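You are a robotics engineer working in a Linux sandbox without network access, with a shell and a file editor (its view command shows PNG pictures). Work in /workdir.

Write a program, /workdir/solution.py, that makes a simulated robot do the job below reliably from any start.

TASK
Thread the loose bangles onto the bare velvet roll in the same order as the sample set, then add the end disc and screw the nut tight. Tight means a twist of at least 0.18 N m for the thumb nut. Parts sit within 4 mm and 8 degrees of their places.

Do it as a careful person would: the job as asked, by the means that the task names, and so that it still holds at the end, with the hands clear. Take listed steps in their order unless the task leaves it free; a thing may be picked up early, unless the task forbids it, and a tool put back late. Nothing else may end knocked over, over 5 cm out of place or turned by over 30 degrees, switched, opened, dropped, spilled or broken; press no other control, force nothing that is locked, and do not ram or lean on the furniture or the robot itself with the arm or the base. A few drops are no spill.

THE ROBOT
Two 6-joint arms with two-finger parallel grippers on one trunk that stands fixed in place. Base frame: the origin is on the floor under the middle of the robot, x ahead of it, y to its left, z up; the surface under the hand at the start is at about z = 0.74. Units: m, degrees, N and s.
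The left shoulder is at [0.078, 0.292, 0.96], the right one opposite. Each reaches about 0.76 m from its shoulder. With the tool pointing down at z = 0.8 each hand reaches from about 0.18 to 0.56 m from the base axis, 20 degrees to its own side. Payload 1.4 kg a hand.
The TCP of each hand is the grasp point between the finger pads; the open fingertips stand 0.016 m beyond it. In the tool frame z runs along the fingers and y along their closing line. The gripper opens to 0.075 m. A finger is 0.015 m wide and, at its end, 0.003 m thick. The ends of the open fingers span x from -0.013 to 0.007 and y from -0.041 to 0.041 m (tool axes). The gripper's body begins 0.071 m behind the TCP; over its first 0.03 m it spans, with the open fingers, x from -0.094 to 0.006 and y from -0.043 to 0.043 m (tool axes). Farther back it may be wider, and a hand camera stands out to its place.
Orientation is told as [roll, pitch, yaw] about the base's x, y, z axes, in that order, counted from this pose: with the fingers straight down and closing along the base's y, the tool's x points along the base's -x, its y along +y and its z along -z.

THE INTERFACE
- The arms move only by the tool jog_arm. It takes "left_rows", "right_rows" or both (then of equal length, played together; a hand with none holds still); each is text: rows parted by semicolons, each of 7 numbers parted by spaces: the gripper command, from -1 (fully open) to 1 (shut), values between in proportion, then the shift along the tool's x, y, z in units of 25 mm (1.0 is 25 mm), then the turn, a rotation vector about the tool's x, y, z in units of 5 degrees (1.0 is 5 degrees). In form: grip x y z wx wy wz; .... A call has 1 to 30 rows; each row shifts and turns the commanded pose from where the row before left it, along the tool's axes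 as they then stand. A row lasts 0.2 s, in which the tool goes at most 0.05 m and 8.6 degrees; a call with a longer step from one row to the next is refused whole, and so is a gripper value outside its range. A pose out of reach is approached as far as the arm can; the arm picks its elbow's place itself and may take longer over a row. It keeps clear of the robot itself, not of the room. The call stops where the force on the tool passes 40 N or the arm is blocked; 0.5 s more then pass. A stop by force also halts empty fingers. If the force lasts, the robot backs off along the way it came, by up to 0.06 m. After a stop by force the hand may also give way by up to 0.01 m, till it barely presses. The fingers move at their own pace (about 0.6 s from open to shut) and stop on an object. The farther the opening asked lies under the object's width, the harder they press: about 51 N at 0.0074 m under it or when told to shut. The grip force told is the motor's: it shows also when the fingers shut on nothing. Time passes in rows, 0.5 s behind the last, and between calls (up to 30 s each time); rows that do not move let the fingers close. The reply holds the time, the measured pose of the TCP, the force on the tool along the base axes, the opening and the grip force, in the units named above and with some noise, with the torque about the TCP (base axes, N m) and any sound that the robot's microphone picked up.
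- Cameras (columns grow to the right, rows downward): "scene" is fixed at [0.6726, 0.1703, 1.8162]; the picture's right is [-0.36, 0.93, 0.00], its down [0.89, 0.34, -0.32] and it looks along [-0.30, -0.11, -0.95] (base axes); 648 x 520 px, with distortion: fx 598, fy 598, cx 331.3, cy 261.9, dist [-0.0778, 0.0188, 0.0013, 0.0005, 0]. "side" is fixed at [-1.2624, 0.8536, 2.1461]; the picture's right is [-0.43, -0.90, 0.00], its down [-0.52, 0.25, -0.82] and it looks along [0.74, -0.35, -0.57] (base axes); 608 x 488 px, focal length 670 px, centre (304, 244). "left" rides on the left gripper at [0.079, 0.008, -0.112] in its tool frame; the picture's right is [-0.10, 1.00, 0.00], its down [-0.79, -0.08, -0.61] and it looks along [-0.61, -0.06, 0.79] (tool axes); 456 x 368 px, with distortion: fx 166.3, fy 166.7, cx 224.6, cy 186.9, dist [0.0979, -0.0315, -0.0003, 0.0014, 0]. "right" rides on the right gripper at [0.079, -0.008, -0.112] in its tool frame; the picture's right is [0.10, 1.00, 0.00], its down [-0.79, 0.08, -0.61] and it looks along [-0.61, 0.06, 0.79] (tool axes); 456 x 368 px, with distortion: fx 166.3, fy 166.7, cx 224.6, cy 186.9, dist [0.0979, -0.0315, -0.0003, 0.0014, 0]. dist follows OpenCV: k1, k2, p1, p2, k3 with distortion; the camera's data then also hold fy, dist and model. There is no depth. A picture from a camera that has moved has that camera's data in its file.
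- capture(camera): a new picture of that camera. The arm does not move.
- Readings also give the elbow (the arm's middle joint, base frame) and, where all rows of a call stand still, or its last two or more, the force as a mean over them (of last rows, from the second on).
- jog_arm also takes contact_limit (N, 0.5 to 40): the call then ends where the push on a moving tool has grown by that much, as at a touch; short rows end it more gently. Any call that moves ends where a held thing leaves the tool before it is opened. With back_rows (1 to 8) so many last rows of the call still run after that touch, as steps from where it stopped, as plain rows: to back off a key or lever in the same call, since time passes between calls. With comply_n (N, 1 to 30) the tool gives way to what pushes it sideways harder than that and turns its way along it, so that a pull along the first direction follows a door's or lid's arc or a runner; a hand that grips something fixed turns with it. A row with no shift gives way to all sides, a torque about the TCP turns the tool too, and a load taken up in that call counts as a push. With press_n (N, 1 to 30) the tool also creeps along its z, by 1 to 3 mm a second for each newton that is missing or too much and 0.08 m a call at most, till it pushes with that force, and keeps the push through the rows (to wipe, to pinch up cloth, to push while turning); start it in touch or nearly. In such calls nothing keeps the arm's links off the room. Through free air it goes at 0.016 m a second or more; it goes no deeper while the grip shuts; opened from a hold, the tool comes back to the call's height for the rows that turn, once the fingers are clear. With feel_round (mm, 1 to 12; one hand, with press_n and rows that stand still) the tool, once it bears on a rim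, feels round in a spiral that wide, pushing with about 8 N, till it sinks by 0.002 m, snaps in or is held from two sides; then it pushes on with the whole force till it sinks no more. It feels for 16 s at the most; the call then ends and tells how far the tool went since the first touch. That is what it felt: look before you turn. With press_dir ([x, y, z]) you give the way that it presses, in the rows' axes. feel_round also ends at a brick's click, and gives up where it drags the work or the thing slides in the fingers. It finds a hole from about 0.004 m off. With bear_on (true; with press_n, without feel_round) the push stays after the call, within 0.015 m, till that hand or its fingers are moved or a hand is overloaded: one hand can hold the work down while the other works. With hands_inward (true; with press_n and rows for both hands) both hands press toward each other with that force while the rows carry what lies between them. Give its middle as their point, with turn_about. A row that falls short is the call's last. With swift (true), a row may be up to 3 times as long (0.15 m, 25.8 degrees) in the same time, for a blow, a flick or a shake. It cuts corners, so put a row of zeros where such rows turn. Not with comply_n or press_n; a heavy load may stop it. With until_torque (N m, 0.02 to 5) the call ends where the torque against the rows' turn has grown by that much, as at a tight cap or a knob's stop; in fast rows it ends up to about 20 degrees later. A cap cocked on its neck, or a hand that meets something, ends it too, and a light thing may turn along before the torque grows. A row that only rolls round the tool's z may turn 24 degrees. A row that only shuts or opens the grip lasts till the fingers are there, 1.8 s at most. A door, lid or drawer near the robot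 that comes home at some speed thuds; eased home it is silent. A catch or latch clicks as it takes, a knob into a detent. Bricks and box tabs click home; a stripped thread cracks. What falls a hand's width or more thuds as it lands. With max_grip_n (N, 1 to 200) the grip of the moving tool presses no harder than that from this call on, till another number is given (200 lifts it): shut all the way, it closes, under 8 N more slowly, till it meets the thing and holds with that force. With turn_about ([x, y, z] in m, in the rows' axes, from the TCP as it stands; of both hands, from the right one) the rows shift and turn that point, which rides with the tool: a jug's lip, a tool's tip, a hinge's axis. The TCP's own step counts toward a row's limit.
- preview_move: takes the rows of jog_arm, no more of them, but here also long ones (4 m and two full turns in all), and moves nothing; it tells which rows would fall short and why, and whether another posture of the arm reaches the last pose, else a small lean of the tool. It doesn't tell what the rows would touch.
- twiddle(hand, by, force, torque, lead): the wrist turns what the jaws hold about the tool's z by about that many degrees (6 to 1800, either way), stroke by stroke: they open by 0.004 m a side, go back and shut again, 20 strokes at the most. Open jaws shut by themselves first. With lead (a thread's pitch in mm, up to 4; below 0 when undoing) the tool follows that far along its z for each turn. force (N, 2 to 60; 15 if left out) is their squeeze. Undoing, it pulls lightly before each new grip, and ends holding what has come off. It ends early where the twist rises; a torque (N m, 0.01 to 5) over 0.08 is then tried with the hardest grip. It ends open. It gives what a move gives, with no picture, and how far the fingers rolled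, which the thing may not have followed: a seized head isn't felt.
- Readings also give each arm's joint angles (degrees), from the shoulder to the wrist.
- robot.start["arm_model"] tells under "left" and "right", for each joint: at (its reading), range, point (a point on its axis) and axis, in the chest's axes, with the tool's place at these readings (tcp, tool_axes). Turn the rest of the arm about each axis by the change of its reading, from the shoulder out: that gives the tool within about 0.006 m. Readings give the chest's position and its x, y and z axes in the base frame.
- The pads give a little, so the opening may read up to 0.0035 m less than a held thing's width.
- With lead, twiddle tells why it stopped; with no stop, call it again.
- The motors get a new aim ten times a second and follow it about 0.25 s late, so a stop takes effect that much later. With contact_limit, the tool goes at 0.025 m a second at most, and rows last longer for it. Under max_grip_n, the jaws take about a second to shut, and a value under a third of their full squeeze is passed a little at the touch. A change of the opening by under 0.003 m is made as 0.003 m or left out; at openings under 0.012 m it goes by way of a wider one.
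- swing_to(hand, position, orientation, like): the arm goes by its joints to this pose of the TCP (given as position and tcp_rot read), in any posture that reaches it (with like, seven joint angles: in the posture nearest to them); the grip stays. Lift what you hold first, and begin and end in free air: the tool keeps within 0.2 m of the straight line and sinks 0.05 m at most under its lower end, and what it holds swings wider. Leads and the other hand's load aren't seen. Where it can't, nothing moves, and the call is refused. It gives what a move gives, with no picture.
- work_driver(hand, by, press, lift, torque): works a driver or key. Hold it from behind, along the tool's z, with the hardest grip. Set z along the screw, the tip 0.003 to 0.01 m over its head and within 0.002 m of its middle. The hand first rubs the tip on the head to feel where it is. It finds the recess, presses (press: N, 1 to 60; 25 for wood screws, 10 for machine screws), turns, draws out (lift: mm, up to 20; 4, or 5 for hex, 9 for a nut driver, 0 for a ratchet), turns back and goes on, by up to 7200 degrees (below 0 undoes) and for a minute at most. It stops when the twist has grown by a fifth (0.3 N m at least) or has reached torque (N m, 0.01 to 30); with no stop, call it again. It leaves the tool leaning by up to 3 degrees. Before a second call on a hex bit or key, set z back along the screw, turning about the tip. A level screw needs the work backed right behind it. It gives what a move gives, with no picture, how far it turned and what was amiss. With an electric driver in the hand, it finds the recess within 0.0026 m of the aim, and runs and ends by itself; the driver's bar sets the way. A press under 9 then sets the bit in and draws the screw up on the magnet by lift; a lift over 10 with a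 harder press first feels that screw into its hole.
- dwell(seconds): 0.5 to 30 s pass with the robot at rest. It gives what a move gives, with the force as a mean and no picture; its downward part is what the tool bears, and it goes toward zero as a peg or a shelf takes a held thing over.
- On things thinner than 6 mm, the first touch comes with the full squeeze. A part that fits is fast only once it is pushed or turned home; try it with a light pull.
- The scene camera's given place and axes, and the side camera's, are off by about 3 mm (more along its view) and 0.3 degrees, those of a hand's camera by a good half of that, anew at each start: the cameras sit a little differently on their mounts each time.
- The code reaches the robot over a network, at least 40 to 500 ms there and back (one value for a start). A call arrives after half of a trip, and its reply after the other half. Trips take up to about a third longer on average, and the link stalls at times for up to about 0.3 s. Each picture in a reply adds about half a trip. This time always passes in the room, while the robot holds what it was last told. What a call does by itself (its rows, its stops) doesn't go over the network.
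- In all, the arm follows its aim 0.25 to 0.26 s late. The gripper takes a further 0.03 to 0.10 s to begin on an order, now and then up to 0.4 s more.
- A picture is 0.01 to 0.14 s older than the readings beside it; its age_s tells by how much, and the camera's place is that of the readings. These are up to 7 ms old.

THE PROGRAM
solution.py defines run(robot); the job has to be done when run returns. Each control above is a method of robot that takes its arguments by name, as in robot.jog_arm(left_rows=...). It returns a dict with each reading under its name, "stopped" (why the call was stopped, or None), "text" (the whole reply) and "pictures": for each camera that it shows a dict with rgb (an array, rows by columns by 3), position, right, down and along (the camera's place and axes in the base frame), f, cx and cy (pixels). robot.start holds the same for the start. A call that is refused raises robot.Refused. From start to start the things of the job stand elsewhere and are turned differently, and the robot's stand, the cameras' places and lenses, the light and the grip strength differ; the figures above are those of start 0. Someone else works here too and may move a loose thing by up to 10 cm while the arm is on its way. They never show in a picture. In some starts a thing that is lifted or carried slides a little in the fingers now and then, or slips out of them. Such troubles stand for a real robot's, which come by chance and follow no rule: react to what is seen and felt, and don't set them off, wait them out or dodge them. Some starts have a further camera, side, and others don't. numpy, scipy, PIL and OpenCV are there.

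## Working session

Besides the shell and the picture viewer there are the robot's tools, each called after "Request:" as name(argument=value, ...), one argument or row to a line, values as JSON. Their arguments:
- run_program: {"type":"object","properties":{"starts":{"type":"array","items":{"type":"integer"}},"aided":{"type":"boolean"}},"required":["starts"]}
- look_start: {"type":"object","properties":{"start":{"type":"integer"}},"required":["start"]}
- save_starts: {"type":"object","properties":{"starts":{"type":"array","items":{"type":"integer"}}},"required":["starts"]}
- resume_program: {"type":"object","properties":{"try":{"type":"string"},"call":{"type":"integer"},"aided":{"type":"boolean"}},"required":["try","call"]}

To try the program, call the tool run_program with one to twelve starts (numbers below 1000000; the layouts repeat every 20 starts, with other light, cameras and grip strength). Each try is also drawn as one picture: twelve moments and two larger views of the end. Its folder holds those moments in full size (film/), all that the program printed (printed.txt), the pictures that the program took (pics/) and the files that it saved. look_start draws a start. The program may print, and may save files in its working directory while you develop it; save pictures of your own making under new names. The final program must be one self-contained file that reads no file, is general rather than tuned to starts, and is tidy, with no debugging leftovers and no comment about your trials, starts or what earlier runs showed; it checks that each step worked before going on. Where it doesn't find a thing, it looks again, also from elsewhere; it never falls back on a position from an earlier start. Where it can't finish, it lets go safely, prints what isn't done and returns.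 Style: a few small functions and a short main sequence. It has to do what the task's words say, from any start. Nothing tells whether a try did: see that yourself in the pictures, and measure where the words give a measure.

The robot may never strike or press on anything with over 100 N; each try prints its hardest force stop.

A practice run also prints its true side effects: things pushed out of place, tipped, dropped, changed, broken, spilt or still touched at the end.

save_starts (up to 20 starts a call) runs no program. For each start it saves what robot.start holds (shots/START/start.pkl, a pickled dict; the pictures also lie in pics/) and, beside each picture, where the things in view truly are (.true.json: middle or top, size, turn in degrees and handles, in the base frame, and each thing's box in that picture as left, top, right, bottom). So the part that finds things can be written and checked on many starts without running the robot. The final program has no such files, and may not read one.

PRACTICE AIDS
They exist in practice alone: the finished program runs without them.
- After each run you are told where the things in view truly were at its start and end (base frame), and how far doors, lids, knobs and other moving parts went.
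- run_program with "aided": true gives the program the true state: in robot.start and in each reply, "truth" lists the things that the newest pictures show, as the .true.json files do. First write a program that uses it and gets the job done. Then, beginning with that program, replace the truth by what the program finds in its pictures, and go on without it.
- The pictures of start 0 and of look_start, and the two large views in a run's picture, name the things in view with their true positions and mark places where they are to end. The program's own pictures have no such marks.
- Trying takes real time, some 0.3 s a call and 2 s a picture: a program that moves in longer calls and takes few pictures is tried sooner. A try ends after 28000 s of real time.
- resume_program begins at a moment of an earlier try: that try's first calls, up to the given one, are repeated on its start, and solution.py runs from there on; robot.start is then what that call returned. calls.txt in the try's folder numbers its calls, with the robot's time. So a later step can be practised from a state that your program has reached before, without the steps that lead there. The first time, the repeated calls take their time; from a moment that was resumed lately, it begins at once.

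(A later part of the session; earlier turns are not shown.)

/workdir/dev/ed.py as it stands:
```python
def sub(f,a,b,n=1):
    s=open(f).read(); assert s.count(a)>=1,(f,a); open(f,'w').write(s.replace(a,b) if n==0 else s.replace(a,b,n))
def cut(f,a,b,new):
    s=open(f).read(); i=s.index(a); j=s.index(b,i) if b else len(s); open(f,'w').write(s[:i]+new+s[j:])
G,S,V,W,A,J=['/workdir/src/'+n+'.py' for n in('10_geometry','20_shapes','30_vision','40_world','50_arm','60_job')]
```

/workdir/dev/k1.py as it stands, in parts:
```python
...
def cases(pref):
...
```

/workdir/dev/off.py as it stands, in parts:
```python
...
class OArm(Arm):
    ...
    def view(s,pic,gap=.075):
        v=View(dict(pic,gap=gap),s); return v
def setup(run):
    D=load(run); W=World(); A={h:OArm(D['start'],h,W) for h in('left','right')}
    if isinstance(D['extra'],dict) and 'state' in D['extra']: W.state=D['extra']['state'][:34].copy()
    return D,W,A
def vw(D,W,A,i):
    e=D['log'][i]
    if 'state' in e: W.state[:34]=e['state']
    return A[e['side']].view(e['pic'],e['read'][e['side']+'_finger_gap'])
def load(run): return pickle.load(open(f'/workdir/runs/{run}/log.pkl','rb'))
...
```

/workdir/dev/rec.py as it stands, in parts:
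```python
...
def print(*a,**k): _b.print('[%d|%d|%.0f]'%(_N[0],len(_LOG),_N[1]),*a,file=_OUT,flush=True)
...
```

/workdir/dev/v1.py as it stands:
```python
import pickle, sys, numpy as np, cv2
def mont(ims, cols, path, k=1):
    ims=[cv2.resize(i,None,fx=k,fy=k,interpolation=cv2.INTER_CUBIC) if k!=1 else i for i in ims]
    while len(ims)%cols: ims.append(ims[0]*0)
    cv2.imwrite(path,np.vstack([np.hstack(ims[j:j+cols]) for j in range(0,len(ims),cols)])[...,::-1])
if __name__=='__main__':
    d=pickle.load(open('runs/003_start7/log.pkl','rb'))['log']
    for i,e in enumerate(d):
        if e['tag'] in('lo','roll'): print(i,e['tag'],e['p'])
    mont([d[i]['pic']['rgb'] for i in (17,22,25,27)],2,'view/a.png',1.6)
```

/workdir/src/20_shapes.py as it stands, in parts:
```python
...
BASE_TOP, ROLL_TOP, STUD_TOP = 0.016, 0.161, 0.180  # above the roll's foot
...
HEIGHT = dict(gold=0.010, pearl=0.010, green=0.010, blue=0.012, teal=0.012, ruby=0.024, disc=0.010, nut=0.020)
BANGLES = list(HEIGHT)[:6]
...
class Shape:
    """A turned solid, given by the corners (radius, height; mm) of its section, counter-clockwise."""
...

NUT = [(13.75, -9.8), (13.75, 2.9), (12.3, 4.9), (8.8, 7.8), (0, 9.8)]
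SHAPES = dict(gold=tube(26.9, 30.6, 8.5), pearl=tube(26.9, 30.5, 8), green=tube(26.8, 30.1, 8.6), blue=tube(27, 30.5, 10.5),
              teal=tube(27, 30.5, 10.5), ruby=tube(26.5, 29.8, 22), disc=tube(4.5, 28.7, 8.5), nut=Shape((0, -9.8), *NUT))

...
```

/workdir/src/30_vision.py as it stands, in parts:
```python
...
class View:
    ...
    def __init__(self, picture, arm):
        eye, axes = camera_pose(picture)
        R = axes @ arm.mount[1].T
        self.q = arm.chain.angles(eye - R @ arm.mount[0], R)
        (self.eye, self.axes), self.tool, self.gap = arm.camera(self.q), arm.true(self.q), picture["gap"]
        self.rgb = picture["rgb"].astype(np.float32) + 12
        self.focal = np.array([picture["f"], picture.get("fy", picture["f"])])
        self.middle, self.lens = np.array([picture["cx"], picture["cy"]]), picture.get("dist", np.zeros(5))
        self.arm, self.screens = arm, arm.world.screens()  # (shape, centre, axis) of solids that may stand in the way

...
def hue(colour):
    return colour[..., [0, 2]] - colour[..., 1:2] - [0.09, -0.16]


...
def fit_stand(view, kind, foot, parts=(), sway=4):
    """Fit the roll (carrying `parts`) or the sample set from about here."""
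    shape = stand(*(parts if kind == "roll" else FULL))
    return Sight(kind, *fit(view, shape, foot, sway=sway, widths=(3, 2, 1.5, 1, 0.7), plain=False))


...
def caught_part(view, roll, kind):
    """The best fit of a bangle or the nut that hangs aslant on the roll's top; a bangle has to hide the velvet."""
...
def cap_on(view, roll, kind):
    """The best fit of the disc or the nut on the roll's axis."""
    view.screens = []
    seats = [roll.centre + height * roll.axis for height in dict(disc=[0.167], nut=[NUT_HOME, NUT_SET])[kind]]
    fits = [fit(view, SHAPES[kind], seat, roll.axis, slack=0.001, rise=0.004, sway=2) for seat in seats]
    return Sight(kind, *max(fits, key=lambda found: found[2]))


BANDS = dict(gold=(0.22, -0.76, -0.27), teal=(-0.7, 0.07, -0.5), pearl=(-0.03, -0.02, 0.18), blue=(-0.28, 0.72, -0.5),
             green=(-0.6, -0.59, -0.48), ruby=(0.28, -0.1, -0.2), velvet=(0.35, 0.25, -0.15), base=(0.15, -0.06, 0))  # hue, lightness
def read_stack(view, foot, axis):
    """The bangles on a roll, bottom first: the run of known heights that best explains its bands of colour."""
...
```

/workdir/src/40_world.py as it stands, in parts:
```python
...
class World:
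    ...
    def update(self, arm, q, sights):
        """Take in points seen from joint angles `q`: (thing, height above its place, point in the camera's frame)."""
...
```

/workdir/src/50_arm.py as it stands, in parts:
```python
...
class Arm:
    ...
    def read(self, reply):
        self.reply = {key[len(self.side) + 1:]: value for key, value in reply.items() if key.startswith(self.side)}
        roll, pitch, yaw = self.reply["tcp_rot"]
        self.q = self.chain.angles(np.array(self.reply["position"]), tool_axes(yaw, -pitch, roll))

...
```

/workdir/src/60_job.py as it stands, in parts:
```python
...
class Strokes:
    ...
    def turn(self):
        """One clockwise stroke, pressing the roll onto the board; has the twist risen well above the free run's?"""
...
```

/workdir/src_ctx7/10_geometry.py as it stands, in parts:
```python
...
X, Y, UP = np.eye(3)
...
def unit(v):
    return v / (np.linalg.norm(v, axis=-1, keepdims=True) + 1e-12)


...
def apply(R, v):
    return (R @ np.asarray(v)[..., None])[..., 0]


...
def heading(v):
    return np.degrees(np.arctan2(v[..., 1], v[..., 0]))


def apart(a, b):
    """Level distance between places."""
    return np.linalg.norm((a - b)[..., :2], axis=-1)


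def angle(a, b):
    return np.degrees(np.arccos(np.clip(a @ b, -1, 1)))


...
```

View /workdir/view/a.png

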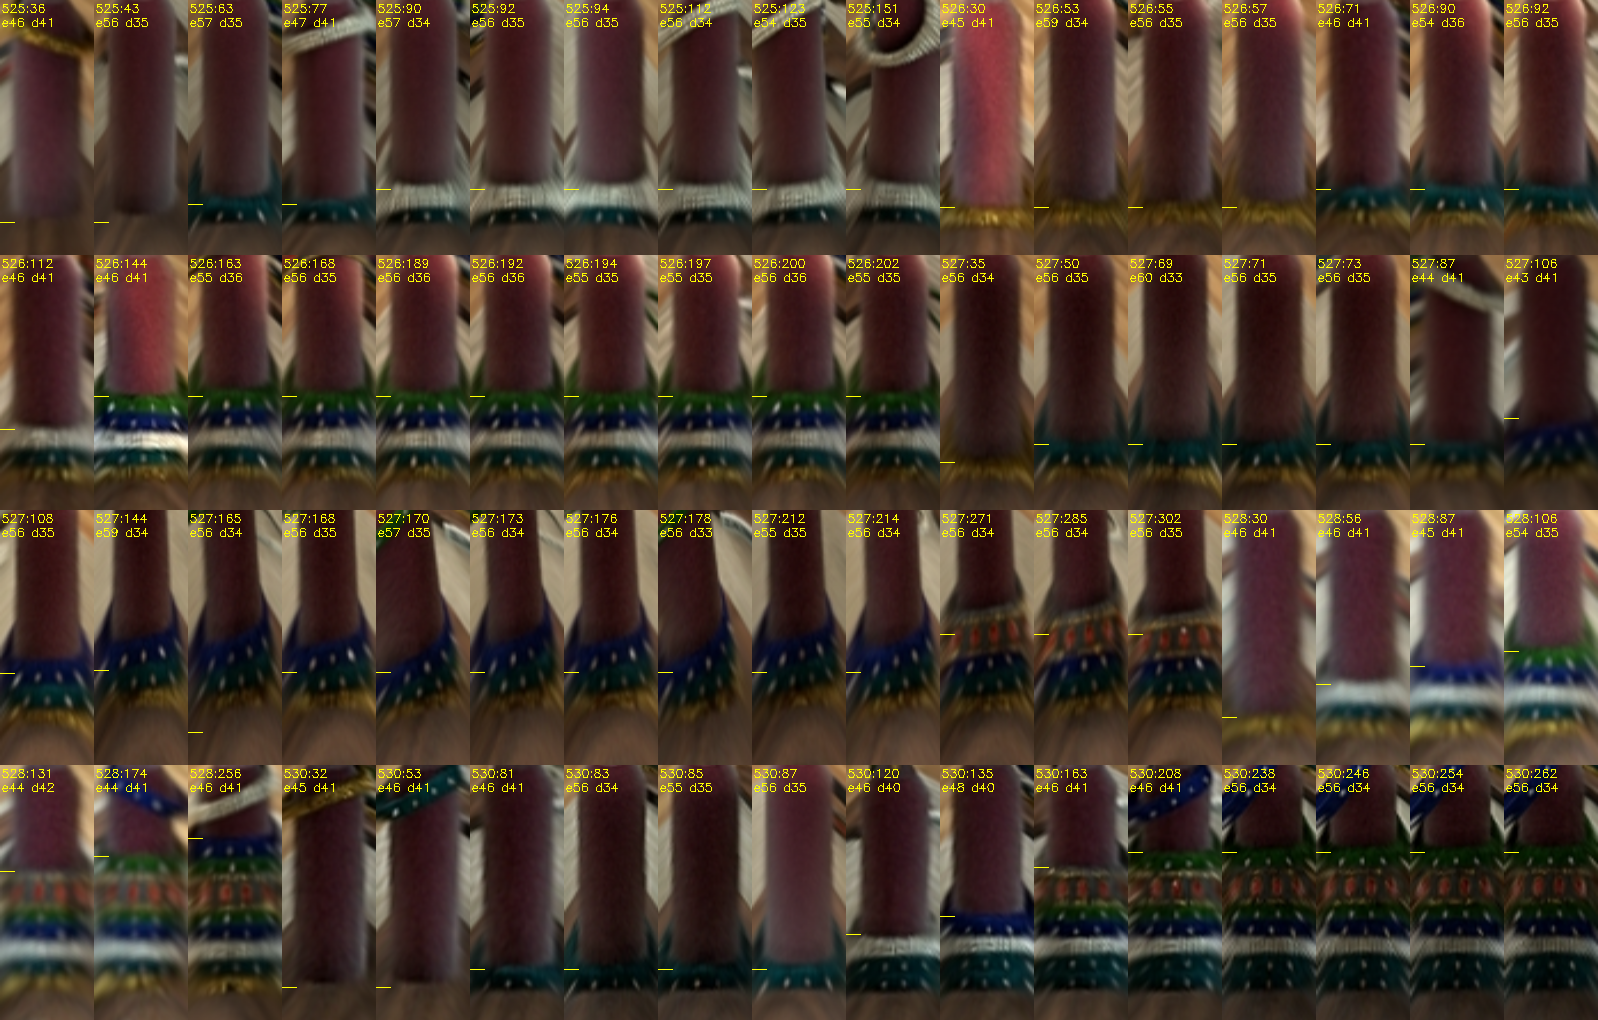

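```bash
cd /workdir; cat > dev/k2.py <<'E'
from k1 import *
C=cases('029_start5')+cases('02[5-8]_start4')
def rows_of(view,foot,axis):
    ways = apply(turn(UP, heading(view.eye - foot) + np.linspace(-40, 40, 31)), X)
    colours = view.colours(foot + np.arange(0.0105, 0.159, 0.001)[:, None, None] * axis + 0.03 * ways).mean(1)
    wood = view.colours(foot + BASE_TOP * axis + 0.041 * ways).mean()
    return np.column_stack([hue(colours), 0.6 * (colours.mean(1) - wood)])
S=[]
for c in C:
    if c['tilt']>2 or c['roll'].quality<.4: continue
    true=[];top=22
    for z,k,t in c['on']:
        if abs(z-top-HEIGHT[k]*500)<4 and min(t%180,180-t%180)<9: true.append(k); top=z+HEIGHT[k]*500
        else: break
    caught=[o for o in c['on'][len(true):]]
    if any(z<135 for z,k,t in caught): continue
    S.append(dict(run=c['run'],i=c['i'],rows=rows_of(c['view'],c['roll'].centre,c['roll'].axis),true=tuple(true),caught=caught,free=read_stack(c['view'],c['roll'].centre,c['roll'].axis),el=np.degrees(np.arcsin(unit(c['view'].eye-c['roll'].centre)[2]))))
pickle.dump(S,open('dev/stacks.pkl','wb'))
print(len(S),'free ok',sum(s['free']==s['true'] for s in S), 'uncaught',sum(not s['caught'] for s in S), sum(s['free']==s['true'] for s in S if not s['caught']))
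# mean colours per kind
acc={}
for s in S:
    top=22-10.5
    for k in s['true']:
        h=HEIGHT[k]*1000; acc.setdefault(k,[]).append(s['rows'][int(top+2):int(top+h-1)].mean(0)); top+=h
    if top<100: acc.setdefault('velvet',[]).append(s['rows'][int(top+9):int(top+20)].mean(0))
    acc.setdefault('base',[]).append(s['rows'][:8].mean(0))
for k,v in acc.items(): print(k,len(v),np.median(v,0).round(2),np.std(v,0).round(2),BANDS[k])
E
python3 dev/k2.py
```

```text
135 free ok 93 uncaught 92 62
velvet 121 [ 0.29  0.16 -0.23] [0.1  0.07 0.1 ] (0.35, 0.25, -0.15)
base 135 [ 0.11 -0.05 -0.11] [0.03 0.04 0.04] (0.15, -0.06, 0)
teal 128 [-0.61  0.1  -0.47] [0.18 0.05 0.14] (-0.7, 0.07, -0.5)
pearl 85 [-0.11  0.06  0.34] [0.05 0.04 0.09] (-0.03, -0.02, 0.18)
gold 58 [ 0.1  -0.51 -0.17] [0.04 0.11 0.1 ] (0.22, -0.76, -0.27)
blue 51 [-0.29  0.65 -0.45] [0.1 0.1 0.1] (-0.28, 0.72, -0.5)
green 59 [-0.62 -0.52 -0.41] [0.1  0.14 0.1 ] (-0.6, -0.59, -0.48)
ruby 21 [ 0.15 -0.13 -0.15] [0.03 0.05 0.08] (0.28, -0.1, -0.2)
```

```bash
cd /workdir; cat > dev/k3.py <<'E'
from off import *
S=pickle.load(open('dev/stacks.pkl','rb'))
order='gold teal pearl blue green ruby green blue pearl teal gold'.split()
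B=dict(BANDS); B.update(gold=(0.17,-0.63,-0.22),velvet=(0.31,0.19,-0.2),base=(0.13,-0.05,-0.07),ruby=(0.21,-0.11,-0.17),pearl=(-0.07,0.02,0.25))
def lead(rows,stack,kind,B):
    cost={k:np.linalg.norm(rows-b,axis=1).clip(0,.7) for k,b in B.items()}
    def best(st):
        vals=[]
        for start in range(8,19):
            lab=['base']*start+[k for k in st for _ in range(round(HEIGHT[k]*1000))]
            lab=(lab+['velvet']*200)[:len(rows)]
            vals.append(sum(cost[k][i] for i,k in enumerate(lab)))
        return min(vals)
    return (best(stack)-best(stack+(kind,)))/(HEIGHT[kind]*1000)
for name,b in (('old',BANDS),('new',B)):
    pos={};neg={}
    for s in S:
        t=s['true']
        if t: pos.setdefault(t[-1],[]).append((lead(s['rows'],t[:-1],t[-1],b),s['run'][-3:],s['i'],len(t)))
        for k in BANGLES:
            if not t or k!=t[-1]: neg.setdefault(k,[]).append((lead(s['rows'],t,k,b),s['run'][-3:],s['i'],len(t)))
    print(name)
    for k in BANGLES:
        p=sorted(pos.get(k,[])); n=sorted(neg[k])[::-1]
        print(' ',k,'pos n',len(p),'min',[(round(a,2),*r) for a,*r in p[:2]],'med %.2f'%np.median([a[0] for a in p]),'| neg max',[(round(a,2),*r) for a,*r in n[:2]],'med %.2f'%np.median([a[0] for a in n]))
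E
python3 dev/k3.py | sed "s/np.float64//g; s/np.float32//g"
```

```text
old
  gold pos n 10 min [((0.29), '528', 30, 1), ((0.37), '526', 30, 1)] med 0.53 | neg max [((-0.11), '526', 198, 5), ((-0.12), '526', 202, 5)] med -0.27
  pearl pos n 29 min [((0.39), '528', 75, 3), ((0.39), '525', 93, 2)] med 0.48 | neg max [((-0.05), '535', 58, 1), ((-0.06), '530', 84, 1)] med -0.19
  green pos n 34 min [((0.26), '526', 157, 5), ((0.26), '526', 144, 5)] med 0.37 | neg max [((-0.18), '535', 93, 1), ((-0.18), '535', 56, 1)] med -0.31
  blue pos n 9 min [((0.29), '535', 279, 8), ((0.31), '526', 127, 4)] med 0.36 | neg max [((-0.15), '535', 58, 1), ((-0.17), '535', 56, 1)] med -0.30
  teal pos n 36 min [((0.16), '526', 93, 2), ((0.21), '526', 84, 2)] med 0.41 | neg max [((-0.18), '535', 266, 7), ((-0.18), '530', 242, 7)] med -0.33
  ruby pos n 4 min [((0.1), '535', 261, 6), ((0.12), '528', 131, 6)] med 0.16 | neg max [((0.09), '526', 55, 1), ((0.08), '527', 35, 1)] med -0.05
new
  gold pos n 10 min [((0.41), '528', 30, 1), ((0.44), '526', 30, 1)] med 0.50 | neg max [((-0.1), '526', 198, 5), ((-0.1), '526', 163, 5)] med -0.32
  pearl pos n 29 min [((0.42), '530', 122, 3), ((0.47), '528', 75, 3)] med 0.55 | neg max [((-0.1), '526', 84, 2), ((-0.12), '526', 93, 2)] med -0.25
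  green pos n 34 min [((0.25), '526', 157, 5), ((0.26), '526', 144, 5)] med 0.36 | neg max [((-0.22), '527', 69, 2), ((-0.22), '526', 53, 1)] med -0.34
  blue pos n 9 min [((0.29), '526', 127, 4), ((0.29), '535', 279, 8)] med 0.35 | neg max [((-0.18), '535', 58, 1), ((-0.22), '535', 56, 1)] med -0.34
  teal pos n 36 min [((0.16), '526', 93, 2), ((0.2), '526', 84, 2)] med 0.41 | neg max [((-0.21), '535', 266, 7), ((-0.22), '530', 242, 7)] med -0.37
  ruby pos n 4 min [((0.12), '535', 261, 6), ((0.12), '528', 131, 6)] med 0.15 | neg max [((-0.0), '526', 53, 1), ((-0.01), '526', 55, 1)] med -0.11
```

```bash
cd /workdir; cat > dev/k4.py <<'E'
from k1 import *
C=cases('029_start5'); pos=[];neg=[]
for c in C:
    if c['tilt']>2: continue
    D=None
    hi=[o for o in c['on'] if o[0]>135 and 8<min(o[2]%180,180-o[2]%180)]
    s=caught_part(c['view'],c['roll'],c['kind'])
    r=(round(s.quality,2),c['run'][-3:],c['i'],c['kind'],round((s.centre-c['roll'].centre)[2]*1000),round(angle(s.axis,UP)),round(apart(s.centre,c['roll'].centre)*1000,1),hi and hi[-1][::2])
    (pos if hi else neg).append(r)
for r in sorted(pos): print(*r,end=' | ')
print('\nneg',len(neg)); 
for r in sorted(neg)[::-1][:10]: print(*r,end=' | ')
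E
python3 dev/k4.py
```

```text
0.58 526 168 ruby 158 33 8.0 (154, 37) | 0.59 525 123 pearl 148 31 2.9 (148, 24) | 0.62 525 155 pearl 143 39 10.2 (147, 48) | 0.63 525 151 pearl 149 40 14.3 (147, 48) | 0.63 528 174 blue 147 22 5.6 (148, 21) | 0.64 528 262 pearl 147 24 3.4 (147, 20) | 0.66 525 36 gold 144 20 3.7 (146, 18) | 0.66 526 157 ruby 156 25 8.5 (155, 24) | 0.66 527 30 gold 147 21 1.6 (146, 16) | 0.67 528 256 pearl 144 20 2.6 (147, 19) | 0.67 530 208 blue 147 25 7.0 (149, 24) | 0.68 528 100 green 147 27 5.8 (147, 23) | 0.68 530 32 gold 144 17 3.4 (147, 17) | 0.68 530 262 blue 151 45 11.6 (150, 44) | 0.68 535 203 blue 148 25 6.3 (149, 23) | 0.69 528 75 blue 148 22 4.7 (149, 22) | 0.69 530 53 teal 148 26 6.1 (149, 23) | 0.7 530 234 blue 151 45 11.7 (150, 44) | 0.7 535 30 gold 145 23 5.8 (147, 22) | 0.7 535 189 blue 147 19 4.7 (148, 18) | 0.7 535 261 green 145 20 1.8 (147, 21) | 0.71 530 238 blue 151 45 11.4 (150, 44) | 0.71 530 246 blue 151 45 11.6 (150, 44) | 0.71 530 254 blue 151 44 11.5 (150, 44) | 0.72 530 242 blue 151 45 11.5 (150, 44) | 0.72 535 71 pearl 146 23 2.7 (147, 20) | 0.73 525 117 pearl 147 36 7.1 (148, 35) | 0.73 528 119 ruby 152 19 6.2 (153, 18) | 0.74 525 77 pearl 147 13 1.6 (146, 15) | 0.74 525 112 pearl 147 27 5.5 (148, 27) | 0.74 525 145 pearl 147 20 3.0 (147, 21) | 0.74 526 182 ruby 152 21 6.4 (153, 19) | 0.74 530 58 teal 151 47 12.4 (149, 46) | 0.74 530 250 blue 151 45 11.6 (150, 44) | 0.74 530 258 blue 151 45 11.7 (150, 44) | 0.75 535 93 pearl 147 20 4.0 (147, 17) | 0.75 535 150 pearl 146 17 3.8 (146, 18) | 0.76 526 47 teal 148 18 1.5 (148, 17) | 0.76 527 63 pearl 143 17 0.5 (146, 17) | 0.78 526 84 pearl 146 23 3.8 (148, 22) | 0.78 527 87 pearl 147 22 0.7 (147, 22) | 0.79 535 87 pearl 145 18 3.8 (146, 18) | 0.8 525 107 pearl 147 25 3.2 (148, 23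) | 
neg 92
0.5 527 48 teal 151 41 10.4 [] | 0.48 530 120 pearl 152 46 13.0 [] | 0.46 526 198 ruby 156 39 4.6 [] | 0.46 526 190 ruby 155 44 4.8 [] | 0.46 526 165 ruby 155 47 3.8 [] | 0.45 535 215 blue 149 40 5.3 [] | 0.45 526 194 ruby 157 40 4.7 [] | 0.45 526 163 ruby 154 48 4.6 [] | 0.43 535 245 ruby 156 40 8.0 [] | 0.43 530 163 ruby 155 41 5.3 [] | 
```

```bash
cd /workdir; ls runs/029_start320 | head -20; cat runs/029_start320/printed.txt | head -5; grep "stroke q" runs/029_start320/out.txt | sed -E 's/^\[[0-9|]*\] //' | cut -c1-175 | awk 'NR%2==1 || NR>17'; grep "stroke q" runs/029_start325/out.txt | sed -E 's/^\[[0-9|]*\] //' | cut -c1-175 | tail -4
```

```text
calls.txt
film
film.png
log.pkl
out.txt
pics
printed.txt
solution.py
stroke q0.63/0.64 h184 T(+3.2 -1.6 -2.5) nut z0.940  -61 roll [0.374, 0.026]  -90/0 tw  -1   1   1   3   1   1   5   0   3   1 | miss 5.6/6.5 f -1 -0 -0 
stroke q0.67/0.75 h183 T(+2.0 -1.9 -1.0) nut z0.940 -169 roll [0.374, 0.026]  -90/0 tw   1   3   4   3   7   5   3   6   5   6 | miss 4.4/6.1 f 1 -0 9 rise 0.00
stroke q0.65/0.76 h183 T(-0.4 -2.3 -1.6) nut z0.940   78 roll [0.37, 0.025]  -93/0 tw   1   3   5   5   4   5   4   6   5   3 | miss 2.9/3.4 f 1 -0 8 rise 0.01
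stroke q0.64/0.73 h183 T(+1.8 -1.7 -0.5) nut z0.939 -140 roll [0.367, 0.025]  -96/0 tw   2   7   5   4   5   7   7   7   6   2 | miss 2.9/4.0 f 1 -1 8 rise 0.04
stroke q0.62/0.67 h183 T(+1.6 -2.0 -0.4) nut z0.938   -6 roll [0.364, 0.024]  -99/0 tw   1   4   3   5   9   4   5   9   8   5 | miss 1.3/1.8 f 1 -1 8 rise 0.04
stroke q0.64/0.73 h183 T(+1.5 -3.0 +0.1) nut z0.937  138 roll [0.362, 0.024] -101/0 tw   1   7   6   7   2   4   1   6   4   4 | miss 2.3/2.9 f 1 -0 8 rise 0.02
stroke q0.65/0.68 h183 T(+2.4 -1.9 -0.2) nut z0.936  168 roll [0.359, 0.023] -104/0 tw   2   7   4   5   7   3   6   4   5  10 | miss 2.3/2.8 f 1 -1 7 rise 0.06
stroke q0.66/0.67 h183 T(+0.8 -2.1 -0.3) nut z0.936   60 roll [0.356, 0.023] -106/0 tw   4   5   7   5   6   2   4   5   8   9 | miss 2.2/2.8 f 1 -1 8 rise 0.05
stroke q0.65/0.65 h183 T(+2.0 -2.0 +0.1) nut z0.935   89 roll [0.35, 0.02] -113/0 tw   3   5   7   4   6   5   8   3   5   5 | miss 2.1/2.5 f 1 -1 8 rise 0.03
stroke q0.65/0.64 h183 T(-0.3 -2.5 +0.0) nut z0.935   89 roll [0.347, 0.02] -115/0 tw   2   6   3   5   3   4   6   5   9   5 | miss 2.0/2.7 f 1 -1 7 rise 0.03
stroke q0.66/0.68 h183 T(-0.6 -2.7 +1.0) nut z0.934  -18 roll [0.344, 0.02] -118/0 tw   2   8   6   9   4   9   2   6   5   6 | miss 1.8/2.2 f 1 -0 7 rise 0.04
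stroke q0.66/0.66 h183 T(+2.1 -2.3 +0.4) nut z0.934  117 roll [0.34, 0.019] -120/0 tw   5   5   3   2   5   6   7   8   5   3 | miss 1.8/2.8 f 1 -1 8 rise 0.03
stroke q0.68/0.64 h183 T(+0.1 -2.5 +0.5) nut z0.934  117 roll [0.338, 0.019] -122/0 tw   1   5   6   4   6   4  13  19  25  20 | miss 1.8/2.4 f 1 -1 7 rise 0.20
stroke q0.66/0.66 h185 T(+4.2 -1.5 -0.6) nut z0.935   58 roll [0.363, -0.038]   40/0 tw   3   8   6   3   7   4   1   4   6   2 | miss 0.9/1.1 f 1 -1 8 rise 0.03
stroke q0.67/0.63 h185 T(+4.4 -0.8 -0.1) nut z0.934 -163 roll [0.363, -0.039]   39/0 tw   2   9   6   5   3   6   3   0   0   7 | miss 0.7/1.2 f 0 -1 9 rise 0.04
stroke q0.66/0.69 h184 T(+4.6 -1.0 +0.4) nut z0.934   93 roll [0.363, -0.039]   38/0 tw  -1   4   8   3   6   3   5   6   5   6 | miss 0.5/0.9 f 0 -1 8 rise 0.03
stroke q0.67/0.60 h184 T(+4.1 -0.8 -0.0) nut z0.934   93 roll [0.362, -0.039]   38/0 tw  -5   4   6   3   4   6  16  44 | miss 0.6/0.8 f 1 -0 8 rise 0.40
```

```bash
cd /workdir; cat dev/g7.py; cat dev/g8.py | head -30
```

```text
from off import *
for run,idx in (('028_start313',[51,52,53,54]),('025_start306',[45,46,47,128,129,130,132,133,134]),('025_start312',[47,48,49,130,131,132]),('025_start316',[53,54,55,136,137,138])):
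    D,W,A=setup(run)
    for i in idx:
        e=D['log'][i]; v=vw(D,W,A,i); T={kind_of(t['name']):t for t in e['truth'] if 'bangle' not in t['name'] or 'bare' in t['name']}
        r=[t for t in e['truth'] if 'bare' in t['name']][0]; n=[t for t in e['truth'] if 'nut' in t['name']][0]
        foot=e['stands']['roll'] if 'stands' in e else e['note']['stand'][1] if 'stand' in e['note'] else np.array([*r['centre'][:2],BOARD])
        v.screens=[]; roll=fit_stand(v,'roll',foot,('disc',),sway=1); roll=fit_stand(v,'roll',roll.centre,('disc',),sway=1)
        cap=cap_on(v,roll,'nut'); c=caught_part(v,roll,'nut')
        print(run,i,'roll q%.2f'%roll.quality,'cap q%.2f'%cap.quality,((cap.centre-roll.centre)*1000).round(1),'caught q%.2f'%c.quality,((c.centre-roll.centre)*1000).round(1),'true',((np.array(n['centre'])-r['centre']+.09*UP)*1000).round(0),n['tilt'],'d%.2f'%np.linalg.norm(v.eye-cap.centre))
from off import *
exec(open('src/60_job.py').read())
def dbg(*a): pass
import itertools
items=[]
for run in ['028_start313']+['029_start%d'%s for s in (320,323,325,327,336,338)]:
    D,W,A=setup(run); n=0
    for i,e in enumerate(D['log']):
        N=e['note']
        if 'true' in N and N.get('held',[''])[0]=='nut' and abs(N['true'][2]-.035)<.009 and np.hypot(*N['true'][:2])<.006:
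            t=[t for t in e['truth'] if 'nut' in t['name']]
            if not t or t[0]['tilt']>5 or n>=4: continue
            v=vw(D,W,A,i); items.append((run,i,v,N)); n+=1
print(len(items))
def est(v,N,ns,dr,dlo,dhi):
    nut=Shape(*(np.array([(0,-10),(14,-10),(14,3),(12.5,5),(9,8),(0,10)])*ns))
    _,c,ax,_=N['held']; v.screens=[]
    for k in range(3): c,_,q=fit(v,nut,c,ax,slack=.003,sway=.5)
    sh=Shape((0,0),(55,0),(54.7,16),(25.8,16),(25.8,150),(17,161),(dr,dlo),(dr,dhi),(3.6,dhi),(3.6,179),(0,179))
    v.screens=[(nut,c,ax)]; f,a=N['items'][1][2:]
    f,a,q2=fit(v,sh,f,UP,slack=.003,sway=1,plain=False); f,a,q2=fit(v,sh,f,a,slack=.003,sway=.2,plain=False)
    y=unit(v.tool[1][:,1]*[1,1,0]); F=np.array([np.cross(y,UP),y,UP])
    return [*(F@(c-f-ROLL_TOP*a-N['true'])*1000),q,q2,np.degrees((F@a)[0]),np.linalg.norm(c-v.eye)*1000,np.linalg.norm(f+ROLL_TOP*a-v.eye)*1000]
if __name__=='__main__':
  for var in [(1,29,162.5,171),(.98,29,162.5,171),(.96,29,162.5,171),(.98,29.5,162.5,171),(.98,29.5,162,172),(.98,28.5,162.5,171)]:
    E=np.array([est(v,N,*var) for _,_,v,N in items]); runs=np.array([r for r,*_ in items])
    print(var,E.mean(0).round(2),'sd',E[:,:3].std(0).round(2),[round(E[runs==r,0].mean(),1) for r in dict.fromkeys(runs)])
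```

```bash
cd /workdir; cp -r src src_ctx8; python3 - <<'E'
exec(open('dev/ed.py').read())
sub(S,"NUT = [(13.75, -9.8), (13.75, 2.9), (12.3, 4.9), (8.8, 7.8), (0, 9.8)]","NUT = [(13.5, -9.65), (13.5, 2.9), (12.1, 4.8), (8.7, 7.7), (0, 9.65)]")
sub(S,"nut=Shape((0, -9.8), *NUT))","nut=Shape((0, -9.65), *NUT))")
E
cat > dev/g9.py <<'E'
from off import *
import collections
for run in ['029_start%d'%s for s in (320,323,325,327,336,338)]:
    D,W,A=setup(run); seen=collections.Counter()
    for i,e in enumerate(D['log']):
        T=e['truth'] or []; r=[t for t in T if 'bare' in t['name']]; n=[t for t in T if 'nut' in t['name']]
        if not r or not n or 'stands' not in e or 'roll' not in e['stands'] or 'disc' not in e['stack'] or r[0]['tilt']>1: continue
        off=(np.array(n[0]['centre'])-r[0]['centre']+.09*UP)*1000; v=vw(D,W,A,i); d=np.linalg.norm(v.eye-n[0]['centre'])
        if v.gap<.04 or np.hypot(*off[:2])>15 or d>.22 or 'held' in e['note']: continue
        key=(n[0]['tilt']>8,round(d/.03)); seen[key]+=1
        if seen[key]>2: continue
        v.screens=[]; roll=fit_stand(v,'roll',e['stands']['roll'],('disc',),sway=1); roll=fit_stand(v,'roll',roll.centre,('disc',),sway=1)
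        cap=cap_on(v,roll,'nut'); c=caught_part(v,roll,'nut'); u=unit((v.eye-roll.centre)*[1,1,0])
        print(run[-3:],i,'roll %.2f'%roll.quality,'cap %.2f h%.0f'%(cap.quality,(cap.centre-roll.centre)[2]*1000),'caught %.2f'%c.quality,'true along %+.0f side %+.0f z%.0f t%d'%(off@u,off@np.cross(UP,u),off[2],n[0]['tilt']),'d%.2f el%.0f'%(d,np.degrees(np.arcsin(unit(v.eye-cap.centre)[2]))))
E
python3 dev/g9.py
```

```text
320 38 roll 0.65 cap 0.42 h187 caught 0.45 true along +0 side +0 z189 t0 d0.21 el27
320 39 roll 0.66 cap 0.39 h187 caught 0.59 true along +0 side +0 z189 t0 d0.21 el27
320 40 roll 0.66 cap 0.78 h189 caught 0.62 true along +0 side +0 z189 t0 d0.18 el23
320 42 roll 0.66 cap 0.62 h189 caught 0.50 true along +0 side +0 z189 t0 d0.18 el56
320 43 roll 0.62 cap 0.73 h188 caught 0.63 true along +0 side +0 z189 t0 d0.15 el51
320 44 roll 0.64 cap 0.74 h188 caught 0.72 true along +0 side +0 z189 t0 d0.14 el49
323 47 roll 0.69 cap 0.27 h188 caught 0.61 true along +1 side +7 z187 t25 d0.22 el26
323 48 roll 0.56 cap 0.34 h191 caught 0.55 true along +7 side -1 z187 t25 d0.16 el9
323 49 roll 0.60 cap 0.46 h187 caught 0.59 true along +7 side -1 z187 t25 d0.15 el5
323 56 roll 0.69 cap 0.28 h183 caught 0.62 true along -0 side +8 z187 t26 d0.22 el27
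323 65 roll 0.71 cap 0.41 h185 caught 0.40 true along +0 side +0 z189 t0 d0.22 el27
323 68 roll 0.69 cap 0.82 h190 caught 0.67 true along +0 side +0 z189 t0 d0.17 el39
323 69 roll 0.63 cap 0.83 h188 caught 0.65 true along +0 side +0 z189 t0 d0.14 el33
323 70 roll 0.63 cap 0.84 h188 caught 0.62 true along +0 side +0 z189 t0 d0.15 el32
325 39 roll 0.73 cap 0.58 h189 caught 0.49 true along +0 side +0 z189 t0 d0.21 el28
325 40 roll 0.70 cap 0.62 h190 caught 0.55 true along +0 side +0 z189 t0 d0.18 el59
325 41 roll 0.61 cap 0.76 h188 caught 0.74 true along +0 side +0 z189 t0 d0.14 el51
325 42 roll 0.64 cap 0.75 h189 caught 0.58 true along +0 side +0 z189 t0 d0.15 el53
325 60 roll 0.73 cap 0.61 h183 caught 0.63 true along +0 side +0 z182 t0 d0.22 el29
327 45 roll 0.68 cap 0.63 h187 caught 0.77 true along +7 side +3 z187 t26 d0.21 el27
327 46 roll 0.58 cap 0.50 h187 caught 0.60 true along +5 side +6 z187 t26 d0.15 el57
327 47 roll 0.60 cap 0.51 h186 caught 0.61 true along +5 side +6 z187 t26 d0.15 el52
327 90 roll 0.65 cap 0.63 h189 caught 0.39 true along +0 side +0 z189 t0 d0.22 el27
327 91 roll 0.61 cap 0.69 h189 caught 0.72 true along +0 side +0 z189 t0 d0.17 el53
327 92 roll 0.66 cap 0.62 h189 caught 0.49 true along +0 side +0 z189 t0 d0.22 el28
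327 93 roll 0.61 cap 0.69 h189 caught 0.73 true along +0 side +0 z189 t0 d0.17 el52
327 94 roll 0.59 cap 0.66 h185 caught 0.73 true along +0 side +0 z189 t0 d0.15 el49
327 95 roll 0.61 cap 0.65 h188 caught 0.70 true along +0 side +0 z189 t0 d0.15 el49
336 41 roll 0.69 cap 0.43 h186 caught 0.60 true along +8 side -2 z187 t26 d0.16 el15
336 42 roll 0.70 cap 0.51 h183 caught 0.48 true along +8 side -2 z187 t26 d0.15 el10
336 63 roll 0.70 cap 0.86 h190 caught 0.69 true along +0 side +0 z189 t0 d0.17 el41
336 64 roll 0.69 cap 0.84 h190 caught 0.65 true along +0 side +0 z189 t0 d0.15 el37
336 65 roll 0.68 cap 0.79 h189 caught 0.64 true along +0 side +0 z189 t0 d0.15 el34
338 40 roll 0.67 cap 0.69 h191 caught 0.66 true along +0 side +0 z189 t0 d0.17 el59
338 41 roll 0.65 cap 0.66 h190 caught 0.62 true along +0 side +0 z189 t0 d0.14 el61
338 42 roll 0.68 cap 0.69 h190 caught 0.65 true along +0 side +0 z189 t0 d0.14 el57
338 59 roll 0.57 cap 0.69 h184 caught 0.57 true along +0 side +0 z183 t0 d0.17 el7
338 72 roll 0.47 cap 0.00 h182 caught 0.00 true along +0 side +0 z183 t0 d0.12 el-20
```

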